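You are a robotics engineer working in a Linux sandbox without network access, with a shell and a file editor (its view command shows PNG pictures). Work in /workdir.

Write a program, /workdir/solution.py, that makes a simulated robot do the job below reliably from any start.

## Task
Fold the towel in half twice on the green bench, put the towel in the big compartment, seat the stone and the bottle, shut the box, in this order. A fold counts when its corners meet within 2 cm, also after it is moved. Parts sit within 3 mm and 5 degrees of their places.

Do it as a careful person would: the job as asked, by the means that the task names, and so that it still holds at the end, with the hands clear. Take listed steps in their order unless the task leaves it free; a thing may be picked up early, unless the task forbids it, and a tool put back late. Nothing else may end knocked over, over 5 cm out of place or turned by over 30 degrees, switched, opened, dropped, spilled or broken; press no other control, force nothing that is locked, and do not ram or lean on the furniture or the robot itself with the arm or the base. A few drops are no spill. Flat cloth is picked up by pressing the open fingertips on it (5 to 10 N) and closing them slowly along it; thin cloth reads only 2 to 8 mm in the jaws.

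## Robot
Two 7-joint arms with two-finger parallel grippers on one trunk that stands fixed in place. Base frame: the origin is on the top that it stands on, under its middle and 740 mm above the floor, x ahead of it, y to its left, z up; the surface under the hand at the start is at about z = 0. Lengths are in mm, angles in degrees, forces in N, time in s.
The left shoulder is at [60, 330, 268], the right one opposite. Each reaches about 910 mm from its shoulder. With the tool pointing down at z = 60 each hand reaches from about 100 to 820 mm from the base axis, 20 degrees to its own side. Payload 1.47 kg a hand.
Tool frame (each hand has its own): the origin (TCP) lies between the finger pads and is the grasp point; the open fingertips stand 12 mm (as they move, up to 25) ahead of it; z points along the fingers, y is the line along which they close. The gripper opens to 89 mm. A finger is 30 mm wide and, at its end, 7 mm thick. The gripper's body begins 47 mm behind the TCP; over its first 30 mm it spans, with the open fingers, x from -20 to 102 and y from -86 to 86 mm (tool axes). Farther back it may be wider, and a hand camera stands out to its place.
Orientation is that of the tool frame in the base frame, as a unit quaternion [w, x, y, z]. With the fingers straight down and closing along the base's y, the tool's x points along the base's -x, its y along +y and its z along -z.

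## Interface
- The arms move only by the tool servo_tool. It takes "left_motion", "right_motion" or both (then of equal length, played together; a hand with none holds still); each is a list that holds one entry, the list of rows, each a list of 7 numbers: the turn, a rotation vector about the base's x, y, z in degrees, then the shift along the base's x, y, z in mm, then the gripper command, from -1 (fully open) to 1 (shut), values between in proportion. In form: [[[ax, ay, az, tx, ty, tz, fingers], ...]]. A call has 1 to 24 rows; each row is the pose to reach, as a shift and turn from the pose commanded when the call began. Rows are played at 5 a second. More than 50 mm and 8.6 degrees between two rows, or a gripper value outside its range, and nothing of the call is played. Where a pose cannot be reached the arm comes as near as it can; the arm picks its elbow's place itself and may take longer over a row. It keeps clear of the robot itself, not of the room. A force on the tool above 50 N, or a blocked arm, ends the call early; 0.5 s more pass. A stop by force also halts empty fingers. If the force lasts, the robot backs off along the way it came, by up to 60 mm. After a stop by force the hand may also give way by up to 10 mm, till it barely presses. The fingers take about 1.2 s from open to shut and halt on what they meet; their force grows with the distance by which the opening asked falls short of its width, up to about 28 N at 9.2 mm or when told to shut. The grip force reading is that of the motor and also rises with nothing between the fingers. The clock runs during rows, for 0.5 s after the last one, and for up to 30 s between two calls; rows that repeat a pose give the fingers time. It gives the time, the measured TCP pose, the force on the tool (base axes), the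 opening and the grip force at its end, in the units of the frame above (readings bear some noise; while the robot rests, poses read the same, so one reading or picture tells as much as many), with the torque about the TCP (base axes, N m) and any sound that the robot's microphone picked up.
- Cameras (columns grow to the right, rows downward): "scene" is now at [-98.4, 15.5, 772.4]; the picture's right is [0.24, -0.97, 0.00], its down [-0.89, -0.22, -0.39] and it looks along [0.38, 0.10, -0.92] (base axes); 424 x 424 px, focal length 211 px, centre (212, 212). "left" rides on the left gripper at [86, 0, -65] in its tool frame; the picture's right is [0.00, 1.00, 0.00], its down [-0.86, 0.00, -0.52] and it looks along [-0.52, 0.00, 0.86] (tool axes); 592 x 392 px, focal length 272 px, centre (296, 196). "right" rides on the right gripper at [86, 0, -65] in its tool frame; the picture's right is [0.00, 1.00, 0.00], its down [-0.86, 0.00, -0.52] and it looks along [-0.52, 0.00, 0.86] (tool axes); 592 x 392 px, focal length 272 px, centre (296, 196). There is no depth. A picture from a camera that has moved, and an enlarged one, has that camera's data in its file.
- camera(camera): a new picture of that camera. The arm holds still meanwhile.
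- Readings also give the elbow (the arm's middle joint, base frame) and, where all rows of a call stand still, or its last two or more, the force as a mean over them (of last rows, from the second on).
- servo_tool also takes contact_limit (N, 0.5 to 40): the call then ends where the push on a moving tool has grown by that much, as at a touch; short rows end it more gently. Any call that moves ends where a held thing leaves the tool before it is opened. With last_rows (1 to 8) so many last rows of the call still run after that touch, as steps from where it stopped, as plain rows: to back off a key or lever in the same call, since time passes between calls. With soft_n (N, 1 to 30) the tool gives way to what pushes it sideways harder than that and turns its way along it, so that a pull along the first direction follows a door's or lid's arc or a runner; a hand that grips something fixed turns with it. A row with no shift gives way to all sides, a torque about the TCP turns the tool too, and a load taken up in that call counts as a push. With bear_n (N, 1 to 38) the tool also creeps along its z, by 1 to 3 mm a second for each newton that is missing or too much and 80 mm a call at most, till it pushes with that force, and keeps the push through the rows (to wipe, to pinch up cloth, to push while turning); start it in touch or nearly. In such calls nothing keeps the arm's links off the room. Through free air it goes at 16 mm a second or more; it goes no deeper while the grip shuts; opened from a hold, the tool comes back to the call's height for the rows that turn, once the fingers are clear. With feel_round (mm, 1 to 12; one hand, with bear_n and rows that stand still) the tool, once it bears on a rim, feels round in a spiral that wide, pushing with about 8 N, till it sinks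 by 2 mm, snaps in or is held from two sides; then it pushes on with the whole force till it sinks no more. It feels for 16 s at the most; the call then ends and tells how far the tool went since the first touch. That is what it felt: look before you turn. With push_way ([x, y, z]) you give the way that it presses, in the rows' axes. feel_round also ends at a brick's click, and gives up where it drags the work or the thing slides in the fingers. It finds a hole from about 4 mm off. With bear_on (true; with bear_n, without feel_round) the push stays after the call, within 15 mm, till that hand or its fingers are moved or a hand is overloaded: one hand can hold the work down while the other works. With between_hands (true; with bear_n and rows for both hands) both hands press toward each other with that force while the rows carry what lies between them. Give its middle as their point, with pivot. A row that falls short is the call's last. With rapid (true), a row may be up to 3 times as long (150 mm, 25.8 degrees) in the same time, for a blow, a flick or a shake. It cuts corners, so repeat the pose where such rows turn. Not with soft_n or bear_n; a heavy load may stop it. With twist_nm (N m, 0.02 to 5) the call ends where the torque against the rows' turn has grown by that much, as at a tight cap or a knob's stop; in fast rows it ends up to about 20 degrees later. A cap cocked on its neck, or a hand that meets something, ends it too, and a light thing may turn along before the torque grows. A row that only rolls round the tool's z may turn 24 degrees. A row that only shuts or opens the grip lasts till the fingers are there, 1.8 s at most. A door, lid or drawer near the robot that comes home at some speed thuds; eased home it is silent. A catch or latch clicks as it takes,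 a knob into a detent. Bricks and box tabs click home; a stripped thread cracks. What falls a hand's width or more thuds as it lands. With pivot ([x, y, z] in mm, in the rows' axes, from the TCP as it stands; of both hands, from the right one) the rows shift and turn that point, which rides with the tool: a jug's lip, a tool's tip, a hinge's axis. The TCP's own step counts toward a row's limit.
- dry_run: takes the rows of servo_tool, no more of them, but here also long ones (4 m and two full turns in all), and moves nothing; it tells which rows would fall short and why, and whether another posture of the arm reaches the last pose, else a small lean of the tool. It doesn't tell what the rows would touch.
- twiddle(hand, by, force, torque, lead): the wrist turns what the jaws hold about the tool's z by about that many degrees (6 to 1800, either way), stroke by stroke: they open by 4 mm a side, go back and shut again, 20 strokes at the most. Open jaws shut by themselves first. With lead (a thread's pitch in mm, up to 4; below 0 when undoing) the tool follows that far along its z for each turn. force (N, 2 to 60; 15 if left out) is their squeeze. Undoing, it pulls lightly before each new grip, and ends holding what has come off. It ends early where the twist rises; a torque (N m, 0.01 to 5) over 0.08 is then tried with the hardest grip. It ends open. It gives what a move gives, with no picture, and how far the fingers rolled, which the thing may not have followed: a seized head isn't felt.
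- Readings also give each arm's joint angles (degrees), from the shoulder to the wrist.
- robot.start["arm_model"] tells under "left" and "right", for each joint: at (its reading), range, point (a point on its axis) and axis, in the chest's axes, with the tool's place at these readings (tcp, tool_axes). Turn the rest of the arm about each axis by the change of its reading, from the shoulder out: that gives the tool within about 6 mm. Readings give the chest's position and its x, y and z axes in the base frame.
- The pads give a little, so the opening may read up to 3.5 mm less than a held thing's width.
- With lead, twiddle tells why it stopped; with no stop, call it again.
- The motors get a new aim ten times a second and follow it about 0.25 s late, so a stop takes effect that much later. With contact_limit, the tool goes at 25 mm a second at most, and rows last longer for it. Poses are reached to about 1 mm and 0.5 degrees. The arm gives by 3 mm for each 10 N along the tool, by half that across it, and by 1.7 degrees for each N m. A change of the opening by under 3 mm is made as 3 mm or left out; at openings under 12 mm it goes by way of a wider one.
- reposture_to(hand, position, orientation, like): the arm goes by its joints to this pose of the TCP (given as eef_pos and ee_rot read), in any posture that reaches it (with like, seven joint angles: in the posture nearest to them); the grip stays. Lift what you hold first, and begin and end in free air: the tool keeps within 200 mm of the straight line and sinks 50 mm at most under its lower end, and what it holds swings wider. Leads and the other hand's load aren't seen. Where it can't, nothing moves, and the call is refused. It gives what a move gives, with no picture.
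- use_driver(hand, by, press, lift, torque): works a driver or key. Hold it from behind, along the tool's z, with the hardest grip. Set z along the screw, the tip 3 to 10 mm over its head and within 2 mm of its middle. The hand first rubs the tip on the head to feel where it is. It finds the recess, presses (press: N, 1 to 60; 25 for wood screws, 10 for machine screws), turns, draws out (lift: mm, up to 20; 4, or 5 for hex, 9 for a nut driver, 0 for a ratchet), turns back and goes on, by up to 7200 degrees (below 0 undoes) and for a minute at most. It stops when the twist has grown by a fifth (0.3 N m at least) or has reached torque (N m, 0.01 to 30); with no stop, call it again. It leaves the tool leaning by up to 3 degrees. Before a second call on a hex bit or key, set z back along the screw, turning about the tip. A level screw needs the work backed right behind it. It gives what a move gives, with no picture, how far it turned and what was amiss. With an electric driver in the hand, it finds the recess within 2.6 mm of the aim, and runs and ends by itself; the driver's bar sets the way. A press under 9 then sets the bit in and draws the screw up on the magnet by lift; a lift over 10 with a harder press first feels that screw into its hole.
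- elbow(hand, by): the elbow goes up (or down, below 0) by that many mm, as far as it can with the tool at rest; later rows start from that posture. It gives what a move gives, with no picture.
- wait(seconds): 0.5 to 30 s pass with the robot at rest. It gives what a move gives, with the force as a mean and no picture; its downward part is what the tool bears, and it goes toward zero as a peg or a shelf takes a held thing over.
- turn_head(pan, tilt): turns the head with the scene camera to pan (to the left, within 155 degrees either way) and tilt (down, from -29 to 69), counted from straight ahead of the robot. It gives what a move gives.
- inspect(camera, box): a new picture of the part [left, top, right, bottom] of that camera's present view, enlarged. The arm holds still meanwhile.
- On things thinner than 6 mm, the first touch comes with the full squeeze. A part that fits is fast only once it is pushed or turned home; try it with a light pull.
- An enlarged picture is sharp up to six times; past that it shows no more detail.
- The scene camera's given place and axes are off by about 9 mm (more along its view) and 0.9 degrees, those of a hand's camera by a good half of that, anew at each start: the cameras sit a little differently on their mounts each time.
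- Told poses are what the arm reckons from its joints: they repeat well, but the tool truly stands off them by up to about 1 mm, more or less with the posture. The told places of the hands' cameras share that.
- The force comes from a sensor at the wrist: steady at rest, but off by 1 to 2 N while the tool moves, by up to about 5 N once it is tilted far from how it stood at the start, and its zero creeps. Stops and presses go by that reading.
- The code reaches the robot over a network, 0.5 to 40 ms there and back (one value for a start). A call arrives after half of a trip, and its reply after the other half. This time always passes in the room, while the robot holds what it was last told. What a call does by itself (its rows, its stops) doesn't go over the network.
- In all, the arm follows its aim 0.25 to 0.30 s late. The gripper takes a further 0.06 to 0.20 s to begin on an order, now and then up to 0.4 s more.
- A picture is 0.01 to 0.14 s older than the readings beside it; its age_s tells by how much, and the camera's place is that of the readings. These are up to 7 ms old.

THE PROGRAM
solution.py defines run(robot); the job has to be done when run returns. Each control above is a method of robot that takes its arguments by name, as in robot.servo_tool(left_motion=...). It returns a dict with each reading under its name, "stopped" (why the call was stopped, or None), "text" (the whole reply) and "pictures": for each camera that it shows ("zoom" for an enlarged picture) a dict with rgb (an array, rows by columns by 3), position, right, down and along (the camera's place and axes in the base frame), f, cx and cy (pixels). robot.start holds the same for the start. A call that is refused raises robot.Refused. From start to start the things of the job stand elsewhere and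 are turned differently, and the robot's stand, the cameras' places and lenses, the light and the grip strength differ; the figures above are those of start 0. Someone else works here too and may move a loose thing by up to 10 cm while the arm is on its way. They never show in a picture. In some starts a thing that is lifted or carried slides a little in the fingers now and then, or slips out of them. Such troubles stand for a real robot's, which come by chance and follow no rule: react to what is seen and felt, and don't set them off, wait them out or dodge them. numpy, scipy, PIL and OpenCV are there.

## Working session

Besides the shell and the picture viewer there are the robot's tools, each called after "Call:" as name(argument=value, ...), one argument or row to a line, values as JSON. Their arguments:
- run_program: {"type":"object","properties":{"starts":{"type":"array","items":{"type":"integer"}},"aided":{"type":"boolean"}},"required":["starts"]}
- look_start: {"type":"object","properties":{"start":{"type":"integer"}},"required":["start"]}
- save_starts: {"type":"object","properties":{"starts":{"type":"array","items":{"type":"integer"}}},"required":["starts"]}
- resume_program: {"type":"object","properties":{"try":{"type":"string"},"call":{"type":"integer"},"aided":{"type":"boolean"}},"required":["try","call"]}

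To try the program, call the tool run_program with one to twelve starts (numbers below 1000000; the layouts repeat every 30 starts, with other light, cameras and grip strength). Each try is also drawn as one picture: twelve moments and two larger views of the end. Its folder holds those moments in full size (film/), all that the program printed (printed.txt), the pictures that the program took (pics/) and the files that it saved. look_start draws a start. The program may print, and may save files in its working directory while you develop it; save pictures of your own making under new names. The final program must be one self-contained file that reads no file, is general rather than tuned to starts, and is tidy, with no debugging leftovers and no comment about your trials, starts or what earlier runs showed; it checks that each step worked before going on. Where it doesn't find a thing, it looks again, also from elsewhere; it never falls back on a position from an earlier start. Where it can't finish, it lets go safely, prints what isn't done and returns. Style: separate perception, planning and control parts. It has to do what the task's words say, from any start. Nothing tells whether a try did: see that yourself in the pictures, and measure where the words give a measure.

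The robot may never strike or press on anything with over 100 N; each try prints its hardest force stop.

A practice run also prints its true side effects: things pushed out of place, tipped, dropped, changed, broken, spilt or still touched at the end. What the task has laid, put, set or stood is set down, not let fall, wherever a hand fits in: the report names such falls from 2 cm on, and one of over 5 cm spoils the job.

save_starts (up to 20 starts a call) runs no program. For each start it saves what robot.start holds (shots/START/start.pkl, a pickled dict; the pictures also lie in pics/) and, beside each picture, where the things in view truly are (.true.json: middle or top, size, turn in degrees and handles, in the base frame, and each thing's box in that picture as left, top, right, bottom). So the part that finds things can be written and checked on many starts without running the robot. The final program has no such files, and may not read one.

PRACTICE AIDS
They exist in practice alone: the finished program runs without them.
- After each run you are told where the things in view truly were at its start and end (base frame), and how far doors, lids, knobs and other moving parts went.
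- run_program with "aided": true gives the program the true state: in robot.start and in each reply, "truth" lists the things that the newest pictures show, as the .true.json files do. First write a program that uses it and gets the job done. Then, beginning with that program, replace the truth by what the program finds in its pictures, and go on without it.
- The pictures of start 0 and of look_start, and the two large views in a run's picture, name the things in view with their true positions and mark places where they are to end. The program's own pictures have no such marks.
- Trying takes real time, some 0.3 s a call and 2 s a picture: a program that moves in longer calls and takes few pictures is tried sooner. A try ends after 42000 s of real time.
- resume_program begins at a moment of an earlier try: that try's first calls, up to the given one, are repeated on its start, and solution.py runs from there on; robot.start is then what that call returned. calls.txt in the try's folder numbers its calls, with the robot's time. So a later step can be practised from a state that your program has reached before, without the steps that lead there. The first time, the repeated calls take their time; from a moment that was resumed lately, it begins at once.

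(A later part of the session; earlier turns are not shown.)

View /workdir/dev/m.png

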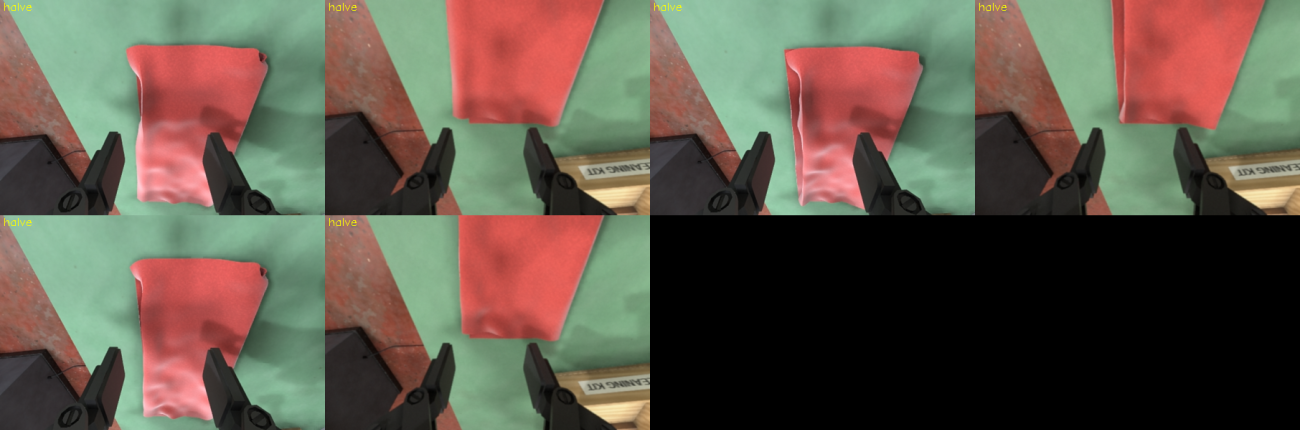

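```bash
cd /workdir && python3 - <<'EOF'
import sys; sys.path.insert(0,'/workdir/dev')
from ed import *
sub('/workdir/dev/e21.py',"settle=1); f._release(V.get('hrel'","settle=1); snap(place, 'right', None, 'held'); tw('held', st); print([Rect(st[:2], st[2], (0, 0)).inward(arms.pose(h).point) for h in f.hands]); f._release(V.get('hrel'")
sub('/workdir/dev/e21.py',"    a, z, t = V.get('hl'","    tw('aim', st); print(st)\n    a, z, t = V.get('hl'")
sub('/workdir/dev/e21.py'," snap(place, 'left', None, 'halve');","")
EOF
echo '[{"hl":[52,45,0],"flip":0},{"hl":[52,45,-20],"flip":0}]' > dev/queue.json;  python3 dev/build.py dev/tail.py dev/res.py dev/side.py dev/e10.py dev/e21.py; cat src/f_route.py | sed -n 1,75p
```

```text
@dataclass
class Room:
    """What the arms have to keep clear of: walls as (point, inward normal), named prisms, refused (hand, joints)."""
    bench: Rect
    walls: list
    prisms: dict
    refused: list = field(default_factory=list)

    def without(self, *names):
        return replace(self, prisms={name: prism for name, prism in self.prisms.items() if name not in names})

    def with_open_box(self):
        """The same room with the four walls of the box in place of its whole body."""
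        if "box" not in self.prisms:
            return self
        box = self.prisms["box"]
        length, width = box.size
        sides = [((end * (length - BOX_WALL) / 2, 0), (BOX_WALL, width)) for end in (-1, 1)]
        sides += [((0, end * (width - BOX_WALL) / 2), (length, BOX_WALL)) for end in (-1, 1)]
        walls = {index: Rect(box.outward(middle), box.yaw, size, box.height) for index, (middle, size) in enumerate(sides)}
        return replace(self, prisms={**self.without("box").prisms, **walls})

    def clearance(self, points):
        """How far points on the bench lie from its edge and from all that stands on it."""
        return np.min([-self.bench.distance(points)] + [prism.distance(points) for prism in [*self.prisms.values(), *FEET]], 0)


def posture_gap(hand, joints, room, other_joints, opening=FULL_OPENING, load=None):
    """Least distance of a travelling arm from everything; `load` has points of a held thing, in tool axes."""
    tool = arm_chain(hand, joints)[2]
    prisms = [*room.prisms.values(), *FEET, disc((0, 0), 2000.0, HULLS["box"][:, 2].max())]
    gaps = [room_gap(hand, joints, room.walls), things_gap(tool, gripper_points(opening), prisms),
            arms_gap({hand: joints, other(hand): other_joints})]
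    if load is not None:
        walls = [Rect(point - 500 * normal, heading(normal), (1000, 4000), 2000.0) for point, normal in room.walls]
        gaps.append(things_gap(tool, load, prisms + walls + [disc((-30, 0), 50, 500)]))
        points = tool.point[..., None, :] + load[::2] @ np.swapaxes(tool.axes, -1, -2)
        for arm, posture, last in ((hand, joints, 3), (other(hand), other_joints, 6)):
            distances = norm(points[..., None, :] - arm_spheres(arm, posture)[..., None, SPHERE_JOINTS <= last, :])
            gaps.append((distances - SPHERE_RADII[SPHERE_JOINTS <= last]).min((-1, -2)))
    return np.min(gaps, axis=0)


def posture_margin(hand, joints, room, opening=FULL_OPENING):
    """How far a posture is from those that the robot cannot or will not take beside the resting other arm."""
    spheres = arm_spheres(hand, joints)[..., WRIST_SPHERES, :]
    margins = [3 * (joint_slack(joints) - 3), reach_slack(joints), room_gap(hand, joints, room.walls) - 13,
               things_gap(arm_chain(hand, joints)[2], gripper_points(opening), FEET[2:4]) - 21,
               arms_gap({hand: joints, other(hand): resting_posture(other(hand))}) - 32, 3 * (joints[..., 5] - 6)]
    for prism in [*room.prisms.values(), disc((0, 0), 2000.0)]:
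        gaps = np.maximum(prism.distance(spheres), spheres[..., 2] - prism.height) - SPHERE_RADII[WRIST_SPHERES]
        margins.append(3 * gaps.min(-1))
    margins += [3 * (np.abs(joints - posture).max(-1) - 12) for arm, posture in room.refused if arm == hand]
    return np.nan_to_num(np.min(margins, axis=0), nan=-99.0)


def tucked_posture(hand, swing, radius, height, wrist):
    point = at_height(SHOULDER[hand][:2] + radius * direction(swing), height)
    joints = upright_posture(hand, Pose(point, tool_axes(swing + 180)))
    joints[[0, 6]] = swing, wrist
    return joints


def leg_is_plain(hand, postures):
    """Whether the tool stays so near its straight line that the arm takes this leg as it is."""
    points = arm_chain(hand, postures)[2].point
    line = points[-1] - points[0]
    along = ((points - points[0]) @ line / max(line @ line, 1.0)).clip(0, 1)[:, None]
    sag = min(points[0, 2], points[-1, 2]) - points[:, 2].min()
    return norm(points - points[0] - along * line).max() < 160.0 and sag < 35.0


def find_route(hand, start, goal, gap_of, room):
```

Call:
resume_program(
  try="093_start8",
  call=249,
  aided=true,
)

```text
start 8: the program ran to its end; ended at 521 s after 10 calls; force stops 0; side effects: none; picture: runs/106_start8/film.png
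truly, at the start (base frame, mm): towel middle [220.0, -145.0, 15.0], its own corners [[241.0, -145.0, 1.0], [281.0, -96.0, 4.0], [270.0, -136.0, 23.0], [138.0, -231.0, 1.0]], 28% lying open; green bench top [175.0, -183.0, 0.0], turned 95.0 degrees; big compartment top [188.0, 89.0, 6.0], turned 7.0 degrees; cleaning kit box middle [184.0, 120.0, 31.0], turned 7.0 degrees; oilstone middle [387.0, -29.0, 13.0], turned -171.0 degrees; dropper bottle middle [503.0, -595.0, 23.0], turned -45.0 degrees; kit box lid middle [301.0, -436.0, 20.0], turned 86.0 degrees
truly, at the end (base frame, mm): towel middle [362.0, -232.0, 4.0], its own corners [[423.0, -386.0, 4.0], [435.0, -88.0, 4.0], [442.0, -81.0, 1.0], [430.0, -385.0, 5.0]], 51% lying open; green bench top [175.0, -183.0, 0.0], turned 95.0 degrees; big compartment top [187.0, 95.0, 6.0], turned 7.0 degrees; cleaning kit box middle [183.0, 125.0, 31.0], turned 7.0 degrees; dropper bottle middle [503.0, -595.0, 23.0], turned -45.0 degrees; kit box lid middle [330.0, -588.0, 20.0], turned 101.0 degrees
aim top 23 [[-8,139,7],[23,-155,8],[0,-151,1],[-2,153,6]] 25 309
[ 434.8 -231.6  177.2]
held top 61 [[34,150,48],[47,-137,47],[0,-151,1],[1,154,12]] 68 306
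[array([ 52.9, 100.3]), array([  52.1, -101.2])]
halve top 28 [[4,155,4],[7,-143,4],[0,-151,1],[-3,153,5]] 10 306
```

Call:
resume_program(
  try="093_start8",
  call=249,
  aided=true,
)

```text
start 8: the program ran to its end; ended at 521 s after 10 calls; force stops 0; side effects: none; picture: runs/107_start8/film.png
truly, at the start (base frame, mm): towel middle [220.0, -145.0, 15.0], its own corners [[241.0, -145.0, 1.0], [281.0, -96.0, 4.0], [270.0, -136.0, 23.0], [138.0, -231.0, 1.0]], 28% lying open; green bench top [175.0, -183.0, 0.0], turned 95.0 degrees; big compartment top [188.0, 89.0, 6.0], turned 7.0 degrees; cleaning kit box middle [184.0, 120.0, 31.0], turned 7.0 degrees; oilstone middle [387.0, -29.0, 13.0], turned -171.0 degrees; dropper bottle middle [503.0, -595.0, 23.0], turned -45.0 degrees; kit box lid middle [301.0, -436.0, 20.0], turned 86.0 degrees
truly, at the end (base frame, mm): towel middle [362.0, -232.0, 4.0], its own corners [[415.0, -389.0, 3.0], [437.0, -90.0, 3.0], [442.0, -81.0, 1.0], [426.0, -385.0, 12.0]], 50% lying open; green bench top [175.0, -183.0, 0.0], turned 95.0 degrees; big compartment top [187.0, 95.0, 6.0], turned 7.0 degrees; cleaning kit box middle [183.0, 125.0, 31.0], turned 7.0 degrees; dropper bottle middle [503.0, -595.0, 23.0], turned -45.0 degrees; kit box lid middle [330.0, -588.0, 20.0], turned 101.0 degrees
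aim top 23 [[-8,139,7],[23,-155,8],[0,-151,1],[-2,153,6]] 25 309
[ 434.8 -231.9  177.3]
held top 60 [[38,152,52],[49,-137,48],[0,-151,1],[2,153,12]] 70 310
[array([ 60.6, 100.2]), array([  60. , -100.7])]
halve top 28 [[12,158,3],[5,-142,3],[0,-151,1],[1,153,12]] 15 309
```

```bash
cd /workdir; python3 dev/cat.py 2
```

```text
(no output)
```

View /workdir/dev/m.png

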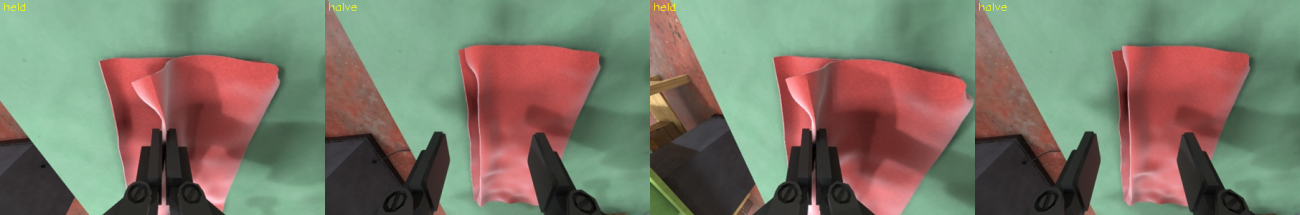

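```bash
cd /workdir && cat > dev/e22.py <<'EOF'
def run(robot):
  try:
    V = pop_variant()
    place, _ = restore(robot, '093_start8/s233.pkl'); arms = place.arms
    f = mk(place, (Jaw('left', -1), Jaw('right', -1))); st = np.array([330., -220., 0.])
    for h in HANDS: arms.opening[h] = 0.
    f.state = np.array([np.r_[arms.pose(h).outward([0, 0, tip_length(3.)])[[0, 1]], wrap(heading(-arms.pose(h).axes[:, 0]) - 90), arms.pose(h).point[2] - tip_length(3.), 0.] for h in f.hands]); span = f.span
    def S(a, z, t=0.): s = widened(HALVE.state(st, a, z), span); s[:, 4] = t; return s
    if V.get('hang', 1):
        f._glide([S(30., 180.), S(-25., 300.)], 32., settle=2); f._glide([S(215., 115.), S(110., 85.)], 24., settle=1); print('calls', _S['calls'])
    left, right = (f._see(hand).corner_near(tips[:2], tips[2], 95.0) for hand, tips in zip(f.hands, HALVE.tips(st))); snap(place, 'right', None, 'aim')
    st = np.r_[(left.point + right.point) / 2, st[2] + wrap(heading(left_of(right.point - left.point)) - st[2])]; tw('aim', st)
    a, z, t = V['hl']
    f._glide([S(a + 15, z + 28, t), S(a, z, t)], 14., settle=1); snap(place, 'right', None, 'held'); tw('held', st)
    f._release(V.get('hrel', 60.), V.get('hrd', -0.3)); f._glide([S(30., 90., 0.)], 30.); snap(place, 'right', None, 'halve'); snap(place, 'left', None, 'halve'); tw('halve', st)
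    f.let_go(); keep(place, HALVE, st)
    if V.get('flip', 1):
        T = place.towel = Towel([place.look_at(at_height(HALVE.middle(st), 0.), 450.)], place.bench)
        hold = [h for h in folded_holds(T, HALVE, st) if h.stroke.side == V.get('end', 1)][0]
        flip2(place, f, hold, V)
  except Exception: print(traceback.format_exc()[-400:])
EOF
echo '[{"hl":[35,16,35],"flip":0}]' > dev/queue.json;  python3 dev/build.py dev/tail.py dev/res.py dev/side.py dev/e10.py dev/e21.py dev/e22.py
```

```text
(no output)
```

Call:
resume_program(
  try="093_start8",
  call=249,
  aided=true,
)

```text
start 8: the program ran to its end; ended at 532 s after 15 calls; force stops 0; side effects: none; picture: runs/108_start8/film.png
truly, at the start (base frame, mm): towel middle [220.0, -145.0, 15.0], its own corners [[241.0, -145.0, 1.0], [281.0, -96.0, 4.0], [270.0, -136.0, 23.0], [138.0, -231.0, 1.0]], 28% lying open; green bench top [175.0, -183.0, 0.0], turned 95.0 degrees; big compartment top [188.0, 89.0, 6.0], turned 7.0 degrees; cleaning kit box middle [184.0, 120.0, 31.0], turned 7.0 degrees; oilstone middle [387.0, -29.0, 13.0], turned -171.0 degrees; dropper bottle middle [503.0, -595.0, 23.0], turned -45.0 degrees; kit box lid middle [301.0, -436.0, 20.0], turned 86.0 degrees
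truly, at the end (base frame, mm): towel middle [386.0, -232.0, 3.0], its own corners [[331.0, -379.0, 30.0], [336.0, -79.0, 17.0], [325.0, -70.0, 1.0], [326.0, -372.0, 1.0]], 51% lying open; green bench top [175.0, -183.0, 0.0], turned 95.0 degrees; big compartment top [187.0, 95.0, 6.0], turned 7.0 degrees; cleaning kit box middle [183.0, 125.0, 31.0], turned 7.0 degrees; dropper bottle middle [503.0, -595.0, 23.0], turned -45.0 degrees; kit box lid middle [330.0, -588.0, 20.0], turned 101.0 degrees
calls 2
aim top 100 [[124,-160,87],[123,142,86],[1,150,1],[19,-149,1]] 150 345
held top 29 [[42,-161,22],[37,143,19],[1,150,1],[18,-150,1]] 42 315
halve top 30 [[-1,-156,30],[13,144,17],[3,153,1],[-6,-149,1]] 30 310
```

```bash
cd /workdir; python3 dev/cat.py 1
```

```text
(no output)
```

View /workdir/dev/m.png

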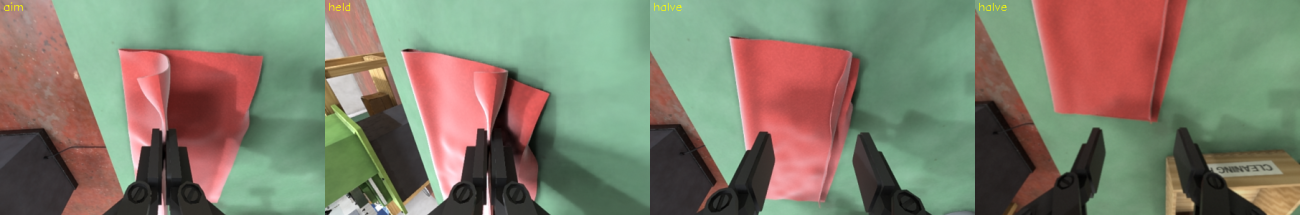

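```bash
cd /workdir && python3 - <<'EOF'
import sys; sys.path.insert(0,'/workdir/dev')
from ed import *
sub('/workdir/dev/e22.py',"    f.let_go(); keep","""    for w in V.get('waits', []): arms.wait(w); place.eyes.look('right'); tw('wait', st)
    for a, c, rows in V.get('pats', []):
        def P(a, z): return widened(HALVE.state(st, a, z), 2 * c)
        f._play([f.state], [0.]); f._glide([P(60., 50.), P(50., 14.), P(a, 8.)], 14.); f._play([P(a, 3.)] * rows, bear_n=4.); snap(place, 'right', None, 'on'); tw('on', st)
        f._glide([P(30., 80.)], 30., settle=1); snap(place, 'right', None, 'pat'); tw('pat', st)
    f.let_go(); keep""")
from seen import *
st,room,th,s=state('093_start8',233)
for v in run_views('108_start8')[:3]:
    T=Towel([v],room.bench); print(v.cam,[(c.point,round(c.merit,2)) for c in T.corners[:4]], v.truth['towel']['own_corners'][2:])
EOF
echo '[{"hl":[35,16,35],"flip":0,"hrd":0.0,"waits":[5,25],"pats":[[14,100,4],[14,132,20]]}]' > dev/queue.json;  python3 dev/build.py dev/tail.py dev/res.py dev/side.py dev/e10.py dev/e21.py dev/e22.py
```

```text
left [(array([322.34, -72.47]), np.float64(0.99)), (array([ 491.38, -219.18]), np.float64(0.3)), (array([ 319.5 , -219.18]), np.float64(0.29)), (array([491.36, -74.06]), np.float64(0.17))] [[323.0, -73.0, 1.0], [351.0, -372.0, 1.0]]
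right [(array([ 489.05, -380.42]), np.float64(1.0)), (array([ 331.63, -374.07]), np.float64(0.62)), (array([323.84, -73.4 ]), np.float64(0.24)), (array([ 455.98, -236.9 ]), np.float64(0.06))] [[323.0, -73.0, 1.0], [351.0, -372.0, 1.0]]
right [(array([ 488.98, -380.43]), np.float64(1.0)), (array([ 331.63, -374.02]), np.float64(0.63)), (array([323.83, -74.06]), np.float64(0.23)), (array([ 456.96, -235.89]), np.float64(0.07))] [[323.0, -73.0, 1.0], [351.0, -372.0, 1.0]]
```

Call:
resume_program(
  try="093_start8",
  call=249,
  aided=true,
)

```text
start 8: the program ran to its end; ended at 583 s after 31 calls; force stops 0; side effects: none; picture: runs/109_start8/film.png
truly, at the start (base frame, mm): towel middle [220.0, -145.0, 15.0], its own corners [[241.0, -145.0, 1.0], [281.0, -96.0, 4.0], [270.0, -136.0, 23.0], [138.0, -231.0, 1.0]], 28% lying open; green bench top [175.0, -183.0, 0.0], turned 95.0 degrees; big compartment top [188.0, 89.0, 6.0], turned 7.0 degrees; cleaning kit box middle [184.0, 120.0, 31.0], turned 7.0 degrees; oilstone middle [387.0, -29.0, 13.0], turned -171.0 degrees; dropper bottle middle [503.0, -595.0, 23.0], turned -45.0 degrees; kit box lid middle [301.0, -436.0, 20.0], turned 86.0 degrees
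truly, at the end (base frame, mm): towel middle [388.0, -231.0, 3.0], its own corners [[330.0, -380.0, 26.0], [327.0, -78.0, 12.0], [325.0, -70.0, 1.0], [325.0, -374.0, 1.0]], 50% lying open; green bench top [175.0, -183.0, 0.0], turned 95.0 degrees; big compartment top [187.0, 95.0, 6.0], turned 7.0 degrees; cleaning kit box middle [183.0, 125.0, 31.0], turned 7.0 degrees; dropper bottle middle [503.0, -595.0, 23.0], turned -45.0 degrees; kit box lid middle [330.0, -588.0, 20.0], turned 101.0 degrees
calls 2
aim top 100 [[124,-160,87],[123,142,86],[1,150,1],[19,-149,1]] 150 345
held top 29 [[43,-161,22],[37,142,20],[1,150,1],[18,-150,1]] 42 315
halve top 29 [[14,-156,29],[12,143,17],[1,151,1],[7,-152,1]] 29 309
wait top 29 [[14,-156,29],[12,143,17],[1,151,1],[7,-152,1]] 29 309
wait top 29 [[14,-156,29],[12,143,17],[1,151,1],[7,-152,1]] 29 309
on top 24 [[-6,-153,24],[0,143,4],[2,152,1],[-5,-150,1]] 23 306
pat top 23 [[-12,-155,21],[4,144,12],[2,152,1],[-5,-150,1]] 22 309
on top 27 [[-7,-156,26],[1,143,2],[3,151,1],[-7,-151,1]] 25 308
pat top 26 [[-2,-157,26],[4,145,12],[3,153,1],[-7,-151,1]] 26 311
```

```bash
cd /workdir; python3 dev/cat.py 1
```

```text
(no output)
```

View /workdir/dev/m.png

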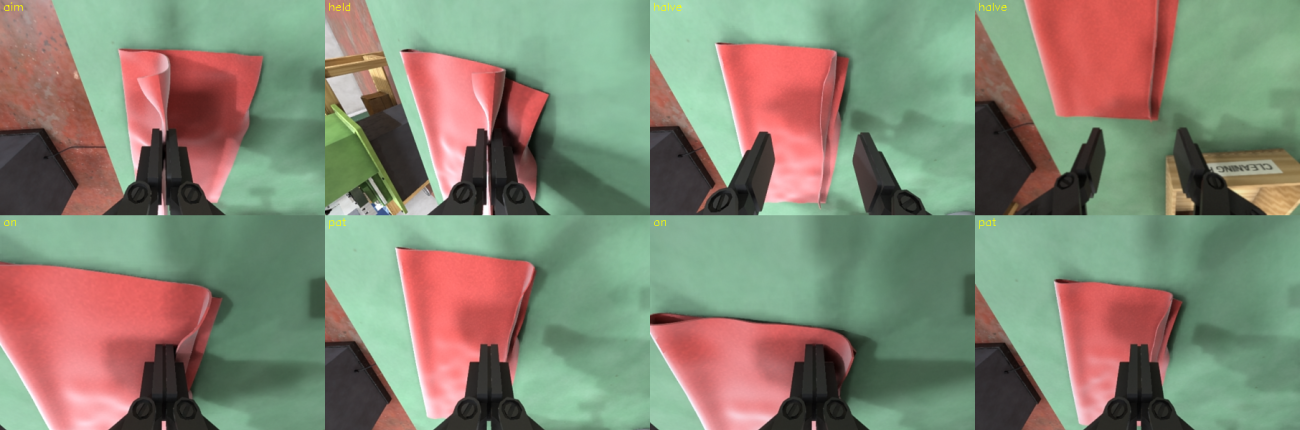

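```bash
cd /workdir && sed -n 75,99p src/f_route.py; grep -n "SPHERE" -A3 src/e_arm.py | sed -n 1,50p; cd dev; python3 - <<'EOF'
from lib import *
for span in (150,160,170,180):
  for ways in [(1,0,-1,0),(1,0,1,0),(1,6,1,0),(1,12,1,0),(1,0,1,-8),(1,5,1,-5),(1,8,1,-8)]:
    st=np.array([420.,0,0]); q={}
    for jaw,off in zip((Jaw('left',*ways[:2]),Jaw('right',*ways[2:])),(span/2,-span/2)): q[jaw.hand]=upright_posture(jaw.hand,jaw.pose(np.r_[placed(st,0,off),0,0]))
    print(span,ways,round(float(arms_gap(q))),end=' | ')
  print()
EOF
```

```text
def find_route(hand, start, goal, gap_of, room):
    """Postures to pass on the way to `goal` so that `gap_of` stays wide, or None."""
    wanted = min(35.0, gap_of(start) - 3.0, gap_of(goal) - 3.0)
    routes = [[]]
    for parts in ([0.5], [0.0], [1.0], [0.0, 1.0], [0.25, 0.75], [0.0, 0.5, 1.0], [0.0, 0.33, 0.67, 1.0]):
        for radius, height in itertools.product((430, 340, 260, 210), (180, 300, 420)):
            between = [start + (goal - start) * part for part in parts]
            routes.append([tucked_posture(hand, joints[0], radius, height, joints[6]) for joints in between])
    routes = [[start, *route, goal] for route in routes]
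    best, best_gap = None, min(8.0, wanted)
    for route in sorted(routes, key=lambda route: (np.abs(np.diff(route, axis=0)).max(1) + 35).sum()):
        legs = [np.linspace(a, b, int(np.abs(b - a)[:6].max() / 3 + abs(b[6] - a[6]) / 12) + 3)
                for a, b in zip(route, route[1:])]
        gap = gap_of(np.concatenate(legs)).min()
        if gap > best_gap - 1e-6 and all(leg_is_plain(hand, leg) for leg in legs) and all(
                posture_margin(hand, posture, room) > 0 for posture in route[1:-1]):
            best, best_gap = route[1:], gap
            if gap >= wanted:
                break
    return best


def resting_posture(hand):
    side = 1 if hand == "left" else -1
    return tucked_posture(hand, side * 55.0, 320.0, 260.0, 0.0)
12:ARM_SPHERES = [(1, (0, 55, 0), 55), (1, (0, -55, 0), 55), (1, (0, 0, 100), 80), (1, (0, 0, 200), 58),
13-               (2, (52, 50, 293), 50), (2, (52, -50, 293), 50), (2, (15, 0, 260), 58),
14-               (3, (-77, 0, 60), 58), (3, (-77, 0, 150), 48), (3, (-77, 0, 240), 55),
15-               (5, (0, 35, 0), 44), (5, (0, -35, 0), 44), (5, (-76, 0, 0), 42), (5, (-76, 0, 60), 42),
--
18:SPHERE_JOINTS = np.array([sphere[0] for sphere in ARM_SPHERES])
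19:SPHERE_PLACES = np.array([sphere[1] for sphere in ARM_SPHERES], float)
20:SPHERE_RADII = np.array([sphere[2] for sphere in ARM_SPHERES], float)
21:WRIST_SPHERES = slice(9, 16)
22-# The fixed parts of the robot, as upright or leaning rods: foot, head, radius.
23-POSTS = [((60, 330, 0), (60, 330, 268), 50), ((60, -330, 0), (60, -330, 268), 50),
24-         ((0, 0, 0), (0, 0, 30), 46), ((0, 0, 60), (-162, 0, 730), 24)]
--
52:    return origins[..., SPHERE_JOINTS, :] + (frames[..., SPHERE_JOINTS, :, :] @ SPHERE_PLACES[..., None])[..., 0]
53-
54-
55-def upright_posture(hand, pose):
--
105:    gaps = np.sqrt(np.abs(squares)) - (SPHERE_RADII[:, None] + SPHERE_RADII)
106-    return np.nan_to_num(gaps.min((-1, -2)), nan=-99.0)
107-
108-
--
112:    gaps = [((spheres[..., :2] - point) @ normal - SPHERE_RADII).min(-1) for point, normal in walls]
113-    for foot, head, radius in POSTS:
114-        rod = np.subtract(head, foot)
115-        own = norm(np.subtract(head, SHOULDER[hand])) < 1
116:        chosen = SPHERE_JOINTS >= 5 if own else SPHERE_JOINTS >= 0
117-        offsets = spheres[..., chosen, :] - foot
118-        along = (offsets @ rod / (rod @ rod)).clip(0, 1)[..., None]
119:        gaps.append((norm(offsets - along * rod) - radius - SPHERE_RADII[chosen]).min(-1))
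120-    return np.nan_to_num(np.min(gaps, axis=0), nan=-99.0)
121-
122-
150 (1, 0, -1, 0) 22 | 150 (1, 0, 1, 0) -5 | 150 (1, 6, 1, 0) 7 | 150 (1, 12, 1, 0) 19 | 150 (1, 0, 1, -8) -4 | 150 (1, 5, 1, -5) 6 | 150 (1, 8, 1, -8) 14 | 
160 (1, 0, -1, 0) 32 | 160 (1, 0, 1, 0) 1 | 160 (1, 6, 1, 0) 14 | 160 (1, 12, 1, 0) 27 | 160 (1, 0, 1, -8) 5 | 160 (1, 5, 1, -5) 14 | 160 (1, 8, 1, -8) 24 | 
170 (1, 0, -1, 0) 42 | 170 (1, 0, 1, 0) 9 | 170 (1, 6, 1, 0) 22 | 170 (1, 12, 1, 0) 36 | 170 (1, 0, 1, -8) 14 | 170 (1, 5, 1, -5) 23 | 170 (1, 8, 1, -8) 33 | 
180 (1, 0, -1, 0) 52 | 180 (1, 0, 1, 0) 17 | 180 (1, 6, 1, 0) 31 | 180 (1, 12, 1, 0) 44 | 180 (1, 0, 1, -8) 24 | 180 (1, 5, 1, -5) 32 | 180 (1, 8, 1, -8) 42 | 
```

```bash
cd /workdir && python3 - <<'EOF'
import sys; sys.path.insert(0,'/workdir/dev')
from ed import *
sub('g_strokes.py',"15.0, 50.0, 88.0","15.0, 70.0, 88.0")
sub('g_strokes.py',"SPANS = (LEAST_SPAN, 145.0, FULL_SPAN)","SPANS = (LEAST_SPAN, FULL_SPAN)")
between('g_strokes.py',"        lean = float(np.interp(self.span","        return [(Jaw(hands[0]","""        if self.span < FULL_SPAN:
            ways = [(1, 12.0, -1, 12.0), (1, 0.0, -1, 24.0), (1, 24.0, -1, 0.0)]
        else:
            ways = [(1, 0.0, -1, 0.0), (1, 0.0, -1, 16.0), (1, 16.0, -1, 0.0), (1, 7.0, 1, 0.0), (-1, 0.0, -1, 7.0)]
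""")
open('/workdir/dev/e23.py','w').write('''
def run(robot):
  try:
    V = pop_variant()
    place, s = restore(robot, V['state']); arms = place.arms; f = Folder(place, Packer(place))
    def _halve(course):
        st = course.station
        f._glide([widened(state, f.span) for state in course.lay[:-1]], 24.0, settle=1); snap(place, f.hands[0]); snap(place, f.hands[1]); tw('aim', st)
        keep(place, HALVE, st); pickle.dump(([vars(j) for j in f.stance], f.state), open('held.pkl', 'wb')); print('calls', _S['calls']); f.stance = None
        return HALVE, st
    f._halve = _halve
    for k in range(3):
        f.make(f.find_holds()); print(f.stroke)
        if f.stroke is HALVE: break
  except Exception: print(traceback.format_exc()[-400:])
''')
sub('/workdir/dev/res.py',"    return place, d['stroke'] and (Stroke(**d['stroke'][0]), d['stroke'][1])","    return place, d.get('stroke') and (Stroke(**{k: v for k, v in d['stroke'][0].items() if k in Stroke.__dataclass_fields__}), d['stroke'][1])")
EOF
echo '[{"state":"039_start19/s096.pkl"}]' > dev/queue.json;  python3 dev/build.py dev/tail.py dev/res.py dev/side.py dev/e10.py dev/e21.py dev/e23.py; cd dev; python3 -c "
import pickle; print(pickle.load(open('/workdir/runs/039_start19/s096.pkl','rb'))['stroke'])"
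```

```text
({'kind': 'spread', 'offsets': (97.5, -47.5), 'width': 295.0, 'length': 325.0}, array([308.,  22., -90.]))
```

Call:
resume_program(
  try="039_start19",
  call=96,
  aided=true,
)

```text
start 19: the program ran to its end; ended at 409 s after 64 calls; force stops 0; side effects: shop towel is still touched; picture: runs/110_start19/film.png
truly, at the start (base frame, mm): towel middle [291.0, -171.0, 14.0], its own corners [[273.0, -173.0, 1.0], [237.0, -217.0, 13.0], [243.0, -240.0, 10.0], [372.0, -79.0, 1.0]], 30% lying open; green bench top [314.0, -164.0, 0.0], turned -87.0 degrees; cleaning kit box middle [255.0, -574.0, 31.0], turned -89.0 degrees; oilstone middle [37.0, 219.0, 13.0], turned 171.0 degrees; dropper bottle middle [377.0, -21.0, 23.0], turned -50.0 degrees; kit box lid middle [258.0, 199.0, 20.0], turned 176.0 degrees
truly, at the end (base frame, mm): towel middle [331.0, -78.0, 26.0], its own corners [[161.0, -130.0, 11.0], [201.0, -72.0, 93.0], [465.0, -133.0, 94.0], [446.0, -215.0, 9.0]], 55% lying open; green bench top [314.0, -164.0, 0.0], turned -87.0 degrees; cleaning kit box middle [255.0, -574.0, 31.0], turned -89.0 degrees; oilstone middle [37.0, 219.0, 13.0], turned 171.0 degrees; dropper bottle middle [532.0, -574.0, 14.0], turned -85.0 degrees; kit box lid middle [258.0, 199.0, 20.0], turned 176.0 degrees
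Stroke(kind='spread', offsets=(49.0, -39.0), width=238.0, length=325.0)
aim top 101 [[6,154,11],[73,130,93],[82,-141,94],[-2,-143,9]] 120 315
calls 64
Stroke(kind='halve', offsets=(80.0, -80.0), width=300.0, length=300.0)
```

```bash
cd /workdir; python3 dev/cat.py 1; cut -c1-260 runs/110_start19/log.txt; tail -3 runs/110_start19/calls.txt
```

```text
[12 257s] COURSE Stroke(kind='spread', offsets=(49.0, -39.0), width=238.0, length=325.0) (Jaw(hand='right', side=1, lean=12.0), Jaw(hand='left', side=-1, lean=12.0)) 66.28 [[448.0, -180.0, -178.0], [447.0, -69.0, -176.0]] [ 528. -154. -195.]
[22 310s] bitten [(2.9, 7.3), (2.5, 11.1)]
[25 317s] span 110.07
[47 365s] COURSE Stroke(kind='halve', offsets=(80.0, -80.0), width=300.0, length=300.0) (Jaw(hand='left', side=1, lean=7.0), Jaw(hand='right', side=1, lean=0.0)) 52.34 [[304.0, -214.0, 75.0], [466.0, -250.0, 75.0]] [ 308. -176.   75.]
[58 398s] bitten [(2.9, 8.5), (2.5, 28.0)]
[61 404s] span 171.59
158 408.6 s servo_tool
159 408.6 s camera
160 408.6 s camera
```

View /workdir/dev/m.png

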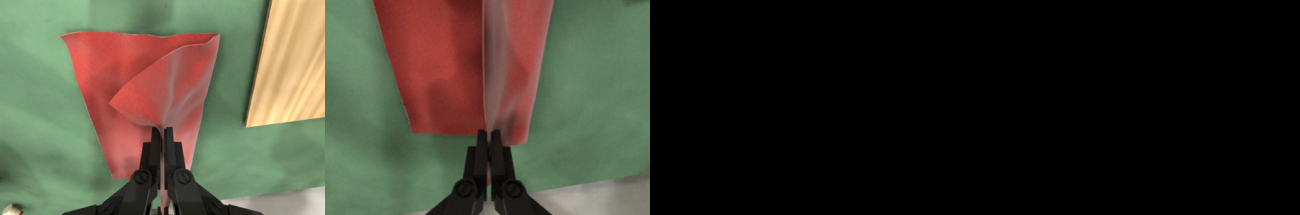

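```bash
cd /workdir && cat > dev/e24.py <<'EOF'
def run(robot):
  try:
    V = pop_variant()
    place, (_, st) = restore(robot, '110_start19/s064.pkl'); arms = place.arms; jaws, state = pickle.load(open('/workdir/runs/110_start19/held.pkl', 'rb'))
    f = mk(place, tuple(Jaw(**j) for j in jaws)); f.state = state; span = f.span - V.get('slack', 0.)
    for h in HANDS: arms.opening[h] = 0.
    def S(a, z, t=0.): s = widened(HALVE.state(st, a, z), span); s[:, 4] = t; return s
    left, right = (f._see(hand).corner_near(tips[:2], tips[2], 95.0) for hand, tips in zip(f.hands, HALVE.tips(st)))
    st = np.r_[(left.point + right.point) / 2, st[2] + wrap(heading(left_of(right.point - left.point)) - st[2])]
    a, z, t = V['hl']
    f._glide([S(a + V.get('pre', 15), z + 28, t), S(a, z, t)], 14., settle=1)
    f._release(V.get('hrel', 60.), V.get('hrd', -0.5)); f._glide([S(30., 90., 0.)], 30.); snap(place, 'left', None, 'halve'); tw('halve', st)
    if V.get('flip', 1):
        f.let_go(); T = place.towel = Towel([place.look_at(at_height(HALVE.middle(st), 0.), 450.)], place.bench)
        hold = [h for h in folded_holds(T, HALVE, st) if h.stroke.side == V.get('end', 1)][0]
        flip2(place, f, hold, V)
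  except Exception: print(traceback.format_exc()[-300:])
EOF
echo '[{"hl":[31,7,0],"tilt":-35,"zl":20,"rd":0.0,"end":-1,"wipes":[[85,45,0,6]]},{"hl":[42,38,0],"tilt":-35,"zl":20,"rd":0.0,"end":1,"wipes":[[85,45,0,6]]}]' > dev/queue.json;  python3 dev/build.py dev/tail.py dev/res.py dev/side.py dev/e10.py dev/e21.py dev/e24.py
```

```text
(no output)
```

Call:
resume_program(
  try="110_start19",
  call=160,
  aided=true,
)

```text
start 19: the program ran to its end; ended at 470 s after 43 calls; force stops 0; side effects: none; picture: runs/111_start19/film.png
truly, at the start (base frame, mm): towel middle [291.0, -171.0, 14.0], its own corners [[273.0, -173.0, 1.0], [237.0, -217.0, 13.0], [243.0, -240.0, 10.0], [372.0, -79.0, 1.0]], 30% lying open; green bench top [314.0, -164.0, 0.0], turned -87.0 degrees; cleaning kit box middle [255.0, -574.0, 31.0], turned -89.0 degrees; oilstone middle [37.0, 219.0, 13.0], turned 171.0 degrees; dropper bottle middle [377.0, -21.0, 23.0], turned -50.0 degrees; kit box lid middle [258.0, 199.0, 20.0], turned 176.0 degrees
truly, at the end (base frame, mm): towel middle [234.0, -81.0, 5.0], its own corners [[150.0, -134.0, 1.0], [156.0, -137.0, 2.0], [149.0, -138.0, 4.0], [151.0, -135.0, 7.0]], 26% lying open; green bench top [314.0, -164.0, 0.0], turned -87.0 degrees; big compartment top [224.0, -575.0, 6.0], turned -89.0 degrees; cleaning kit box middle [255.0, -574.0, 31.0], turned -89.0 degrees; oilstone middle [37.0, 219.0, 13.0], turned 171.0 degrees; dropper bottle middle [532.0, -574.0, 14.0], turned -85.0 degrees; kit box lid middle [258.0, 199.0, 20.0], turned 176.0 degrees
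halve top 18 [[1,153,6],[-2,146,4],[2,-147,3],[2,-148,1]] 7 300
left -1 21 w 6.8 gap 38 gap 36 landed top 41 [[1,0,1],[-4,0,3],[-31,-9,41],[-34,-15,40]] 7 55
rel top 32 [[1,0,1],[-4,0,3],[6,0,11],[-4,-5,13]] 11 14
wipe top 23 [[9,3,1],[3,4,2],[9,7,4],[8,4,7]] 5 7
```

Call:
resume_program(
  try="110_start19",
  call=160,
  aided=true,
)

```text
start 19: the program ran to its end; ended at 468 s after 39 calls; force stops 0; side effects: none; picture: runs/112_start19/film.png
truly, at the start (base frame, mm): towel middle [291.0, -171.0, 14.0], its own corners [[273.0, -173.0, 1.0], [237.0, -217.0, 13.0], [243.0, -240.0, 10.0], [372.0, -79.0, 1.0]], 30% lying open; green bench top [314.0, -164.0, 0.0], turned -87.0 degrees; cleaning kit box middle [255.0, -574.0, 31.0], turned -89.0 degrees; oilstone middle [37.0, 219.0, 13.0], turned 171.0 degrees; dropper bottle middle [377.0, -21.0, 23.0], turned -50.0 degrees; kit box lid middle [258.0, 199.0, 20.0], turned 176.0 degrees
truly, at the end (base frame, mm): towel middle [386.0, -133.0, 7.0], its own corners [[444.0, -208.0, 14.0], [441.0, -224.0, 3.0], [434.0, -225.0, 3.0], [434.0, -219.0, 1.0]], 26% lying open; green bench top [314.0, -164.0, 0.0], turned -87.0 degrees; cleaning kit box middle [255.0, -574.0, 31.0], turned -89.0 degrees; oilstone middle [37.0, 219.0, 13.0], turned 171.0 degrees; dropper bottle middle [532.0, -574.0, 14.0], turned -85.0 degrees; kit box lid middle [258.0, 199.0, 20.0], turned 176.0 degrees
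halve top 18 [[2,154,2],[-12,148,1],[-4,-145,1],[3,-148,1]] 15 302
right -1 30 w 6.8 gap 36 landed top 57 [[-50,50,47],[-6,22,57],[-3,-4,1],[-2,3,1]] 53 85
rel top 28 [[4,20,15],[8,0,3],[-3,-4,1],[-1,3,1]] 10 28
wipe top 31 [[0,11,14],[1,-5,3],[-5,-8,3],[-7,-2,1]] 7 23
```

```bash
cd /workdir; python3 dev/cat.py 2
```

```text
(no output)
```

View /workdir/dev/m.png

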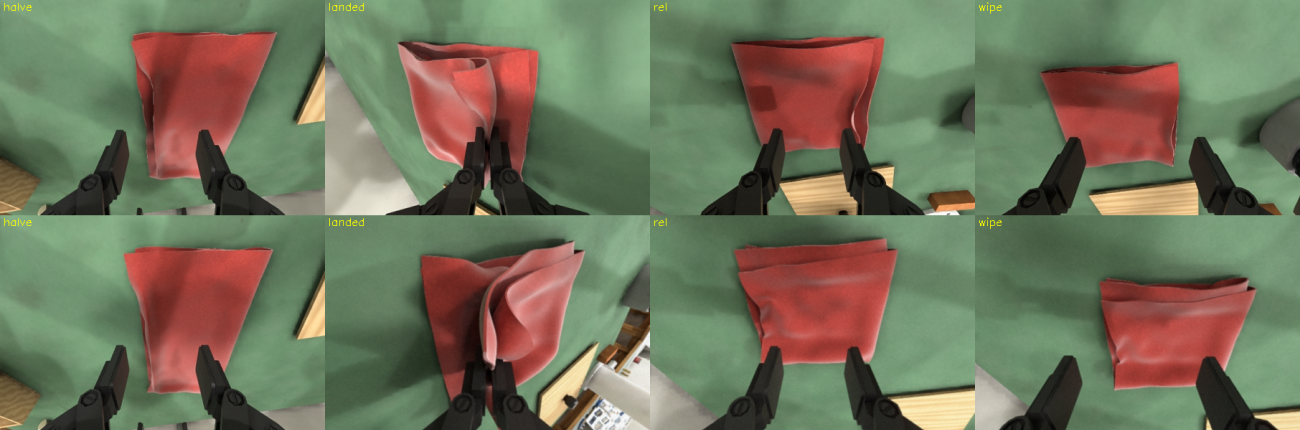

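```bash
cd /workdir && sed -n 122,146p src/e_arm.py; sed -n 1,200p src/i_parts.py | grep -n "def \|note\|^class" ; grep -n "def seat" -A42 src/i_parts.py
```

```text
def reach_slack(joints):
    """How much farther the arm could stretch."""
    return np.nan_to_num(649.0 * (1 - np.cos(np.radians(joints[..., 3] - 22.9) / 2)) - 3.0, nan=-99.0)


def things_gap(pose, local_points, prisms):
    """Least distance from the prisms of points that ride with the tool."""
    points = pose.point[..., None, :] + local_points @ np.swapaxes(pose.axes, -1, -2)
    gap = np.full(points.shape[:-2], 999.0)
    for prism in prisms:
        gap = np.minimum(gap, np.maximum(prism.distance(points), points[..., 2] - prism.height).min(-1))
    return np.nan_to_num(gap, nan=-99.0)


def straight(start, goal, step=45.0, count=None):
    """Poses on the straight way from `start` (left out) to `goal`."""
    shift, twist = goal.point - start.point, turn_vector(goal.axes @ start.axes.T)
    count = count or int(max(1, np.ceil(norm(shift) / step), np.ceil(norm(twist) / 8.0)))
    return [Pose(start.point + shift * part, turn_matrix(twist * part) @ start.axes)
            for part in np.arange(1, count + 1) / count]


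def stack(poses):
    return Pose(np.array([pose.point for pose in poses]), np.array([pose.axes for pose in poses]))
3:class Packer:
6:    def __init__(self, place):
11:    def held(self):
15:    def holding(self):
18:    def _check_grip(self):
22:    def _approach(self, name, plan):
45:    def _take(self, name, plan):
64:    def _look_at_hold(self):
71:            note("SLID", slide)
75:    def _height_over(self, goal):
79:    def _poise(self, goal, height):
82:    def _lower(self, goal, beyond=6.0):
86:    def _aim_at_pocket(self, goal):
92:        note("box again", box.centre - known.centre, box.yaw - known.yaw)
96:    def _press_home(self, goal):
102:            note("high", height, arms.force(hand), self.held.pose.point - goal.point)
110:    def _let_go(self):
118:    def _set_down(self, goal):
124:    def free_hand(self):
125:        """After a mishap: sets down on a free spot what is still held, or else notes where it was lost."""
145:    def _sits(self, name):
159:    def put_aside(self, name, plan):
166:    def seat(self, name):
170:        def to_seat(thing):
166:    def seat(self, name):
167-        """One try at taking a thing from where it lies into its place in the box."""
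168-        place = self.place
169-
170-        def to_seat(thing):
171-            return plan_seating(thing, place.things["box"], place.room)
172-
173-        for _ in range(3):
174-            if to_seat(place.measure(name)):
175-                break
176-            self.put_aside(name, lambda thing: plan_relay(thing, place.things["box"], place.room))
177-        place.measure("box")
178-        try:
179-            goal = self._aim_at_pocket(self._take(name, to_seat))
180-            if goal is None:
181-                raise Trouble("the box is not where it was")
182-            self._poise(goal, 36.0)
183-            goal = self._aim_at_pocket(goal) or goal
184-            self._poise(goal, 20.0)
185-            self._lower(goal)
186-            self._press_home(goal)
187-            self._let_go()
188-        finally:
189-            self.free_hand()
190-        if not self._sits(name):
191-            raise Trouble(f"the {name} is not seen in its place")
```

```bash
cd /workdir && grep -n "def gripper_points" -A10 src/e_arm.py; sed -n 22,63p src/i_parts.py; sed -n 110,164p src/i_parts.py
```

```text
27:def gripper_points(opening):
28-    """Points on the skin of the fingers, their linkage, the gripper's body and its camera, in tool axes."""
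29-    tip, half = tip_length(opening), opening / 2
30-    side = [(14, half + 6, tip), (15, half + 12.5, tip - 10), (15, half + 12.5, tip - 28), (15, half + 15, tip - 45),
31-            (12, half + 30, tip - 54), (12, 50 + 0.4 * opening, -38), (26, 50, -47), (26, 0, -47)]
32-    points = [(x * sx, y * sy, z) for x, y, z in side for sx in (-1, 0, 1) for sy in (-1, 1)]
33-    points += [(x, y, -49) for x in (70, 102) for y in (-16, 16)]
34-    return np.stack([np.stack(np.broadcast_arrays(*point, tip)[:3], -1) for point in points], -2)
35-
36-
37-def arm_chain(hand, joints):
    def _approach(self, name, plan):
        """Takes a hand over a thing till a look from there bears out where it is. Returns the carry."""
        place = self.place
        for _ in range(4):
            before = place.things[name]
            carry = plan(before)
            if carry is None:
                raise Trouble(f"no hand gets at the {name}")
            place.rest(other(carry.hand))
            place.rise(carry.hand)
            self.arms.grip({carry.hand: min(carry.width + FINGER_ROOM, FULL_OPENING)})
            place.travel(carry.hand, before.pose.then(carry.grip).shifted(HOVER[name] * UP))
            if before.floor > 0:
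                return carry
            if not place.recognise(self.eyes.look(carry.hand), before):
                place.measure(name)
            elif norm(place.things[name].centre - before.centre) < 8 and (
                    abs(wrap(place.things[name].yaw - before.yaw)) < 8 or name == "bottle" and before.upright):
                if name == "bottle" and before.upright:
                    place.things[name].pose.axes = before.pose.axes
                return carry
        raise Trouble(f"the {name} is not seen clearly from above")

    def _take(self, name, plan):
        """Takes a thing as `plan(thing)` says and brings it over its goal, which is returned."""
        arms, carry = self.arms, self._approach(name, plan)
        hand, thing = carry.hand, self.place.things[name]
        arms.settle(hand, thing.pose.then(carry.grip).shifted(42.0 * UP))
        arms.shift(hand, -42.0 * UP, step=6.0, contact_limit=6.0)
        if arms.pose(hand).point[2] - thing.pose.then(carry.grip).point[2] > 8.0:
            raise Trouble(f"the fingers met something beside the {name}")
        self.hand, self.name, self.width = hand, name, carry.width
        self.hold = carry.grip.inverse()
        arms.grip({hand: 0.0})
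        self.hold.point[[0, 2]] = arms.pose(hand).inward(thing.pose.point)[[0, 2]]
        self._check_grip()
        self.first_fit = fit_held(self.eyes.look(hand), arms.pose(hand), self.held)
        arms.shift(hand, HOVER[name] * UP, step=20.0)
        self._check_grip()
        self.place.travel(hand, carry.goal.then(carry.grip).shifted(HOVER[name] * UP), self.held)
        return carry.goal

    def _let_go(self):
        arms, hand, thing = self.arms, self.hand, self.held
        rest = standing if thing.upright or thing.name != "bottle" else lying
        self.place.things[self.name] = Thing(self.name, rest(thing.centre, thing.yaw, max(thing.floor, 0.0) * self.holding))
        self.name = None
        arms.grip({hand: min(arms.width(hand) + 9.0, FULL_OPENING)})
        arms.shift(hand, np.clip(190.0 - arms.aim[hand].point[2], 1.0, HOVER[thing.name]) * UP, step=30.0)

    def _set_down(self, goal):
        self._look_at_hold()
        self._poise(goal, 36.0)
        self._lower(goal, 15.0)
        self._let_go()

    def free_hand(self):
        """After a mishap: sets down on a free spot what is still held, or else notes where it was lost."""
        place, arms, hand = self.place, self.arms, self.hand
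        for _ in range(3):
            if not self.holding:
                break
            try:
                arms.shift(hand, max(HOVER[self.name] + 10 - self.held.floor, 1.0) * UP, step=20.0)
                grip = self.hold.inverse()
                carries = (best_goal(self.name, hand, grip, self.width, goals, costs, place.room)
                           for goals, costs in handy_poses(self.held, place.things["box"], place.room))
                goal = next((carry.goal for carry in carries if carry), place.things[self.name].pose)
                place.travel(hand, goal.then(grip).shifted(HOVER[self.name] * UP), self.held)
                self._set_down(goal)
            except Trouble:
                continue
        if self.holding:
            self._lower(standing(self.held.centre, 0.0))
        if self.name:
            self._let_go()

    def _sits(self, name):
        """Whether a look from above shows the thing in its seat."""
        box = self.place.things["box"]
        seat = Thing(name, seat_poses(name, box)[0])
        view = self.place.look_at(at_height(box.centre, 40.0))
        if name == "lid":
            lid, support = fit_thing([view], "shut box", (*box.centre, box.yaw))
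            return support > 0.8 and looks_right(view, Thing(name, lid.pose.at(seat.floor)))
        if self.place.recognise(view, box):
            seat = Thing(name, seat_poses(name, self.place.things["box"])[0])
        top = HULLS[name][HULLS[name][:, 2] == HULLS[name][:, 2].max()]
        shares = [share_of(view, "stone" if name == "stone" else "towel", seat.pose.outward(top * [part, part, 1])) for part in (0.3, 0.6)]
        return min(shares) > 0.7

    def put_aside(self, name, plan):
        """Moves a thing to the spot that `plan(thing)` finds for it."""
        try:
            self._set_down(self._take(name, plan))
        finally:
            self.free_hand()
```

```bash
cd /workdir/dev && python3 - <<'EOF'
from seen import *
st,room,th,s=state('093_start8',233)
v=run_views('100_start8')[-1]
for dz in (0,30,60):
  p=v.tool['right'].at(125.+dz).shifted(np.array([0,-20,0])); q=upright_posture('right',p); g=resting_posture('right')
  gap=lambda x: posture_gap('right',x,room,resting_posture('left'),60.)
  print(p.point,q,gap(q),gap(g),find_route('right',q,g,gap,room) is not None)
  leg=np.linspace(q,g,10); print(gap(leg).round(),leg_is_plain('right',leg))
EOF
```

```text
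Traceback (most recent call last):
  File "<stdin>", line 7, in <module>
  File "/workdir/dev/lib.py", line 1031, in find_route
    legs = [np.linspace(a, b, int(np.abs(b - a)[:6].max() / 3 + abs(b[6] - a[6]) / 12) + 3)
                              ~~~^^^^^^^^^^^^^^^^^^^^^^^^^^^^^^^^^^^^^^^^^^^^^^^^^^^^^
ValueError: cannot convert float NaN to integer
```

```bash
cd /workdir/dev && sed -n 55,98p ../src/e_arm.py; python3 - <<'EOF'
from seen import *
v=run_views('100_start8')[-1]; p=v.tool['right']; print(p.point,p.axes[:,2],upright_posture('right',p))
EOF
```

```text
def upright_posture(hand, pose):
    """Joint angles with the elbow straight up for any array of poses; NaN where the arm is too short."""
    point = np.asarray(pose.point, float)
    ahead = np.broadcast_to(pose.axes[..., 2], point.shape)
    flange = point - 247.0 * ahead - SHOULDER[hand]
    upper, lower = norm(LINKS[2]), norm(LINKS[3])
    forearm = outward = unit(flange * [1, 1, 0])
    with np.errstate(invalid="ignore"):
        for last in [False] * 13 + [True]:
            offset = unit(forearm - ahead * (forearm * ahead).sum(-1, keepdims=True))
            wrist = flange - offset * np.where((offset * outward).sum(-1, keepdims=True) > -0.3, 76.0, -76.0)
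            span = norm(wrist)
            cosines = np.stack([(upper ** 2 + span ** 2 - lower ** 2) / (2 * upper * span),
                                (lower ** 2 + span ** 2 - upper ** 2) / (2 * lower * span)])
            bends = np.degrees(np.arccos(cosines if last else cosines.clip(-1, 1)))
            slope = np.degrees(np.arctan2(norm(wrist[..., :2]), wrist[..., 2]))
            swing, lift, reach = heading(wrist), slope - bends[0] - 10.16, slope + bends[1] + 12.75
            frame = turn(2, swing) @ turn(1, reach)
            forearm = frame[..., 2]
        rest = np.swapaxes(frame, -1, -2) @ (pose.axes * [-1, -1, 1])
        bent = np.sign((offset * (flange - wrist)).sum(-1, keepdims=True))
        joints = np.stack([swing, lift, 0 * swing, reach - lift, heading(bent * rest[..., 2]),
                           bent[..., 0] * np.degrees(np.arccos(rest[..., 2, 2].clip(-1, 1))),
                           heading(bent * rest[..., 2, :] * [-1, 1, 1])], -1)
        return np.where(norm(arm_chain(hand, joints)[2].point - point)[..., None] < 1.0, joints, np.nan)


def follow(hand, joints, poses):
    """The postures that the arm goes through along rows: it moves its joints as little as it can."""
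    joints, postures = np.array(joints, float), []
    for pose in poses:
        for _ in range(3):
            origins, frames, tool = arm_chain(hand, joints)
            axes = np.array([frames[index][:, 2 - index % 2] for index in range(7)])
            jacobian = np.vstack([np.cross(axes, tool.point - origins).T / 1000, axes.T])
            error = np.r_[(pose.point - tool.point) / 1000, np.radians(turn_vector(pose.axes @ tool.axes.T))]
            step = jacobian.T @ np.linalg.solve(jacobian @ jacobian.T + 1e-5 * np.eye(6), error)
            joints = joints + np.degrees(step.clip(-0.3, 0.3))
        reached = norm(arm_chain(hand, joints)[2].point - pose.point) < 3.0
        postures.append(joints if reached else joints * np.nan)
    return np.array(postures)


def joint_slack(joints):
[ 413.1 -331.4   87.6] [ 0.49 -0.02 -0.87] [ 14.13 -11.74   0.   171.89  44.36 -11.9   60.89]
```

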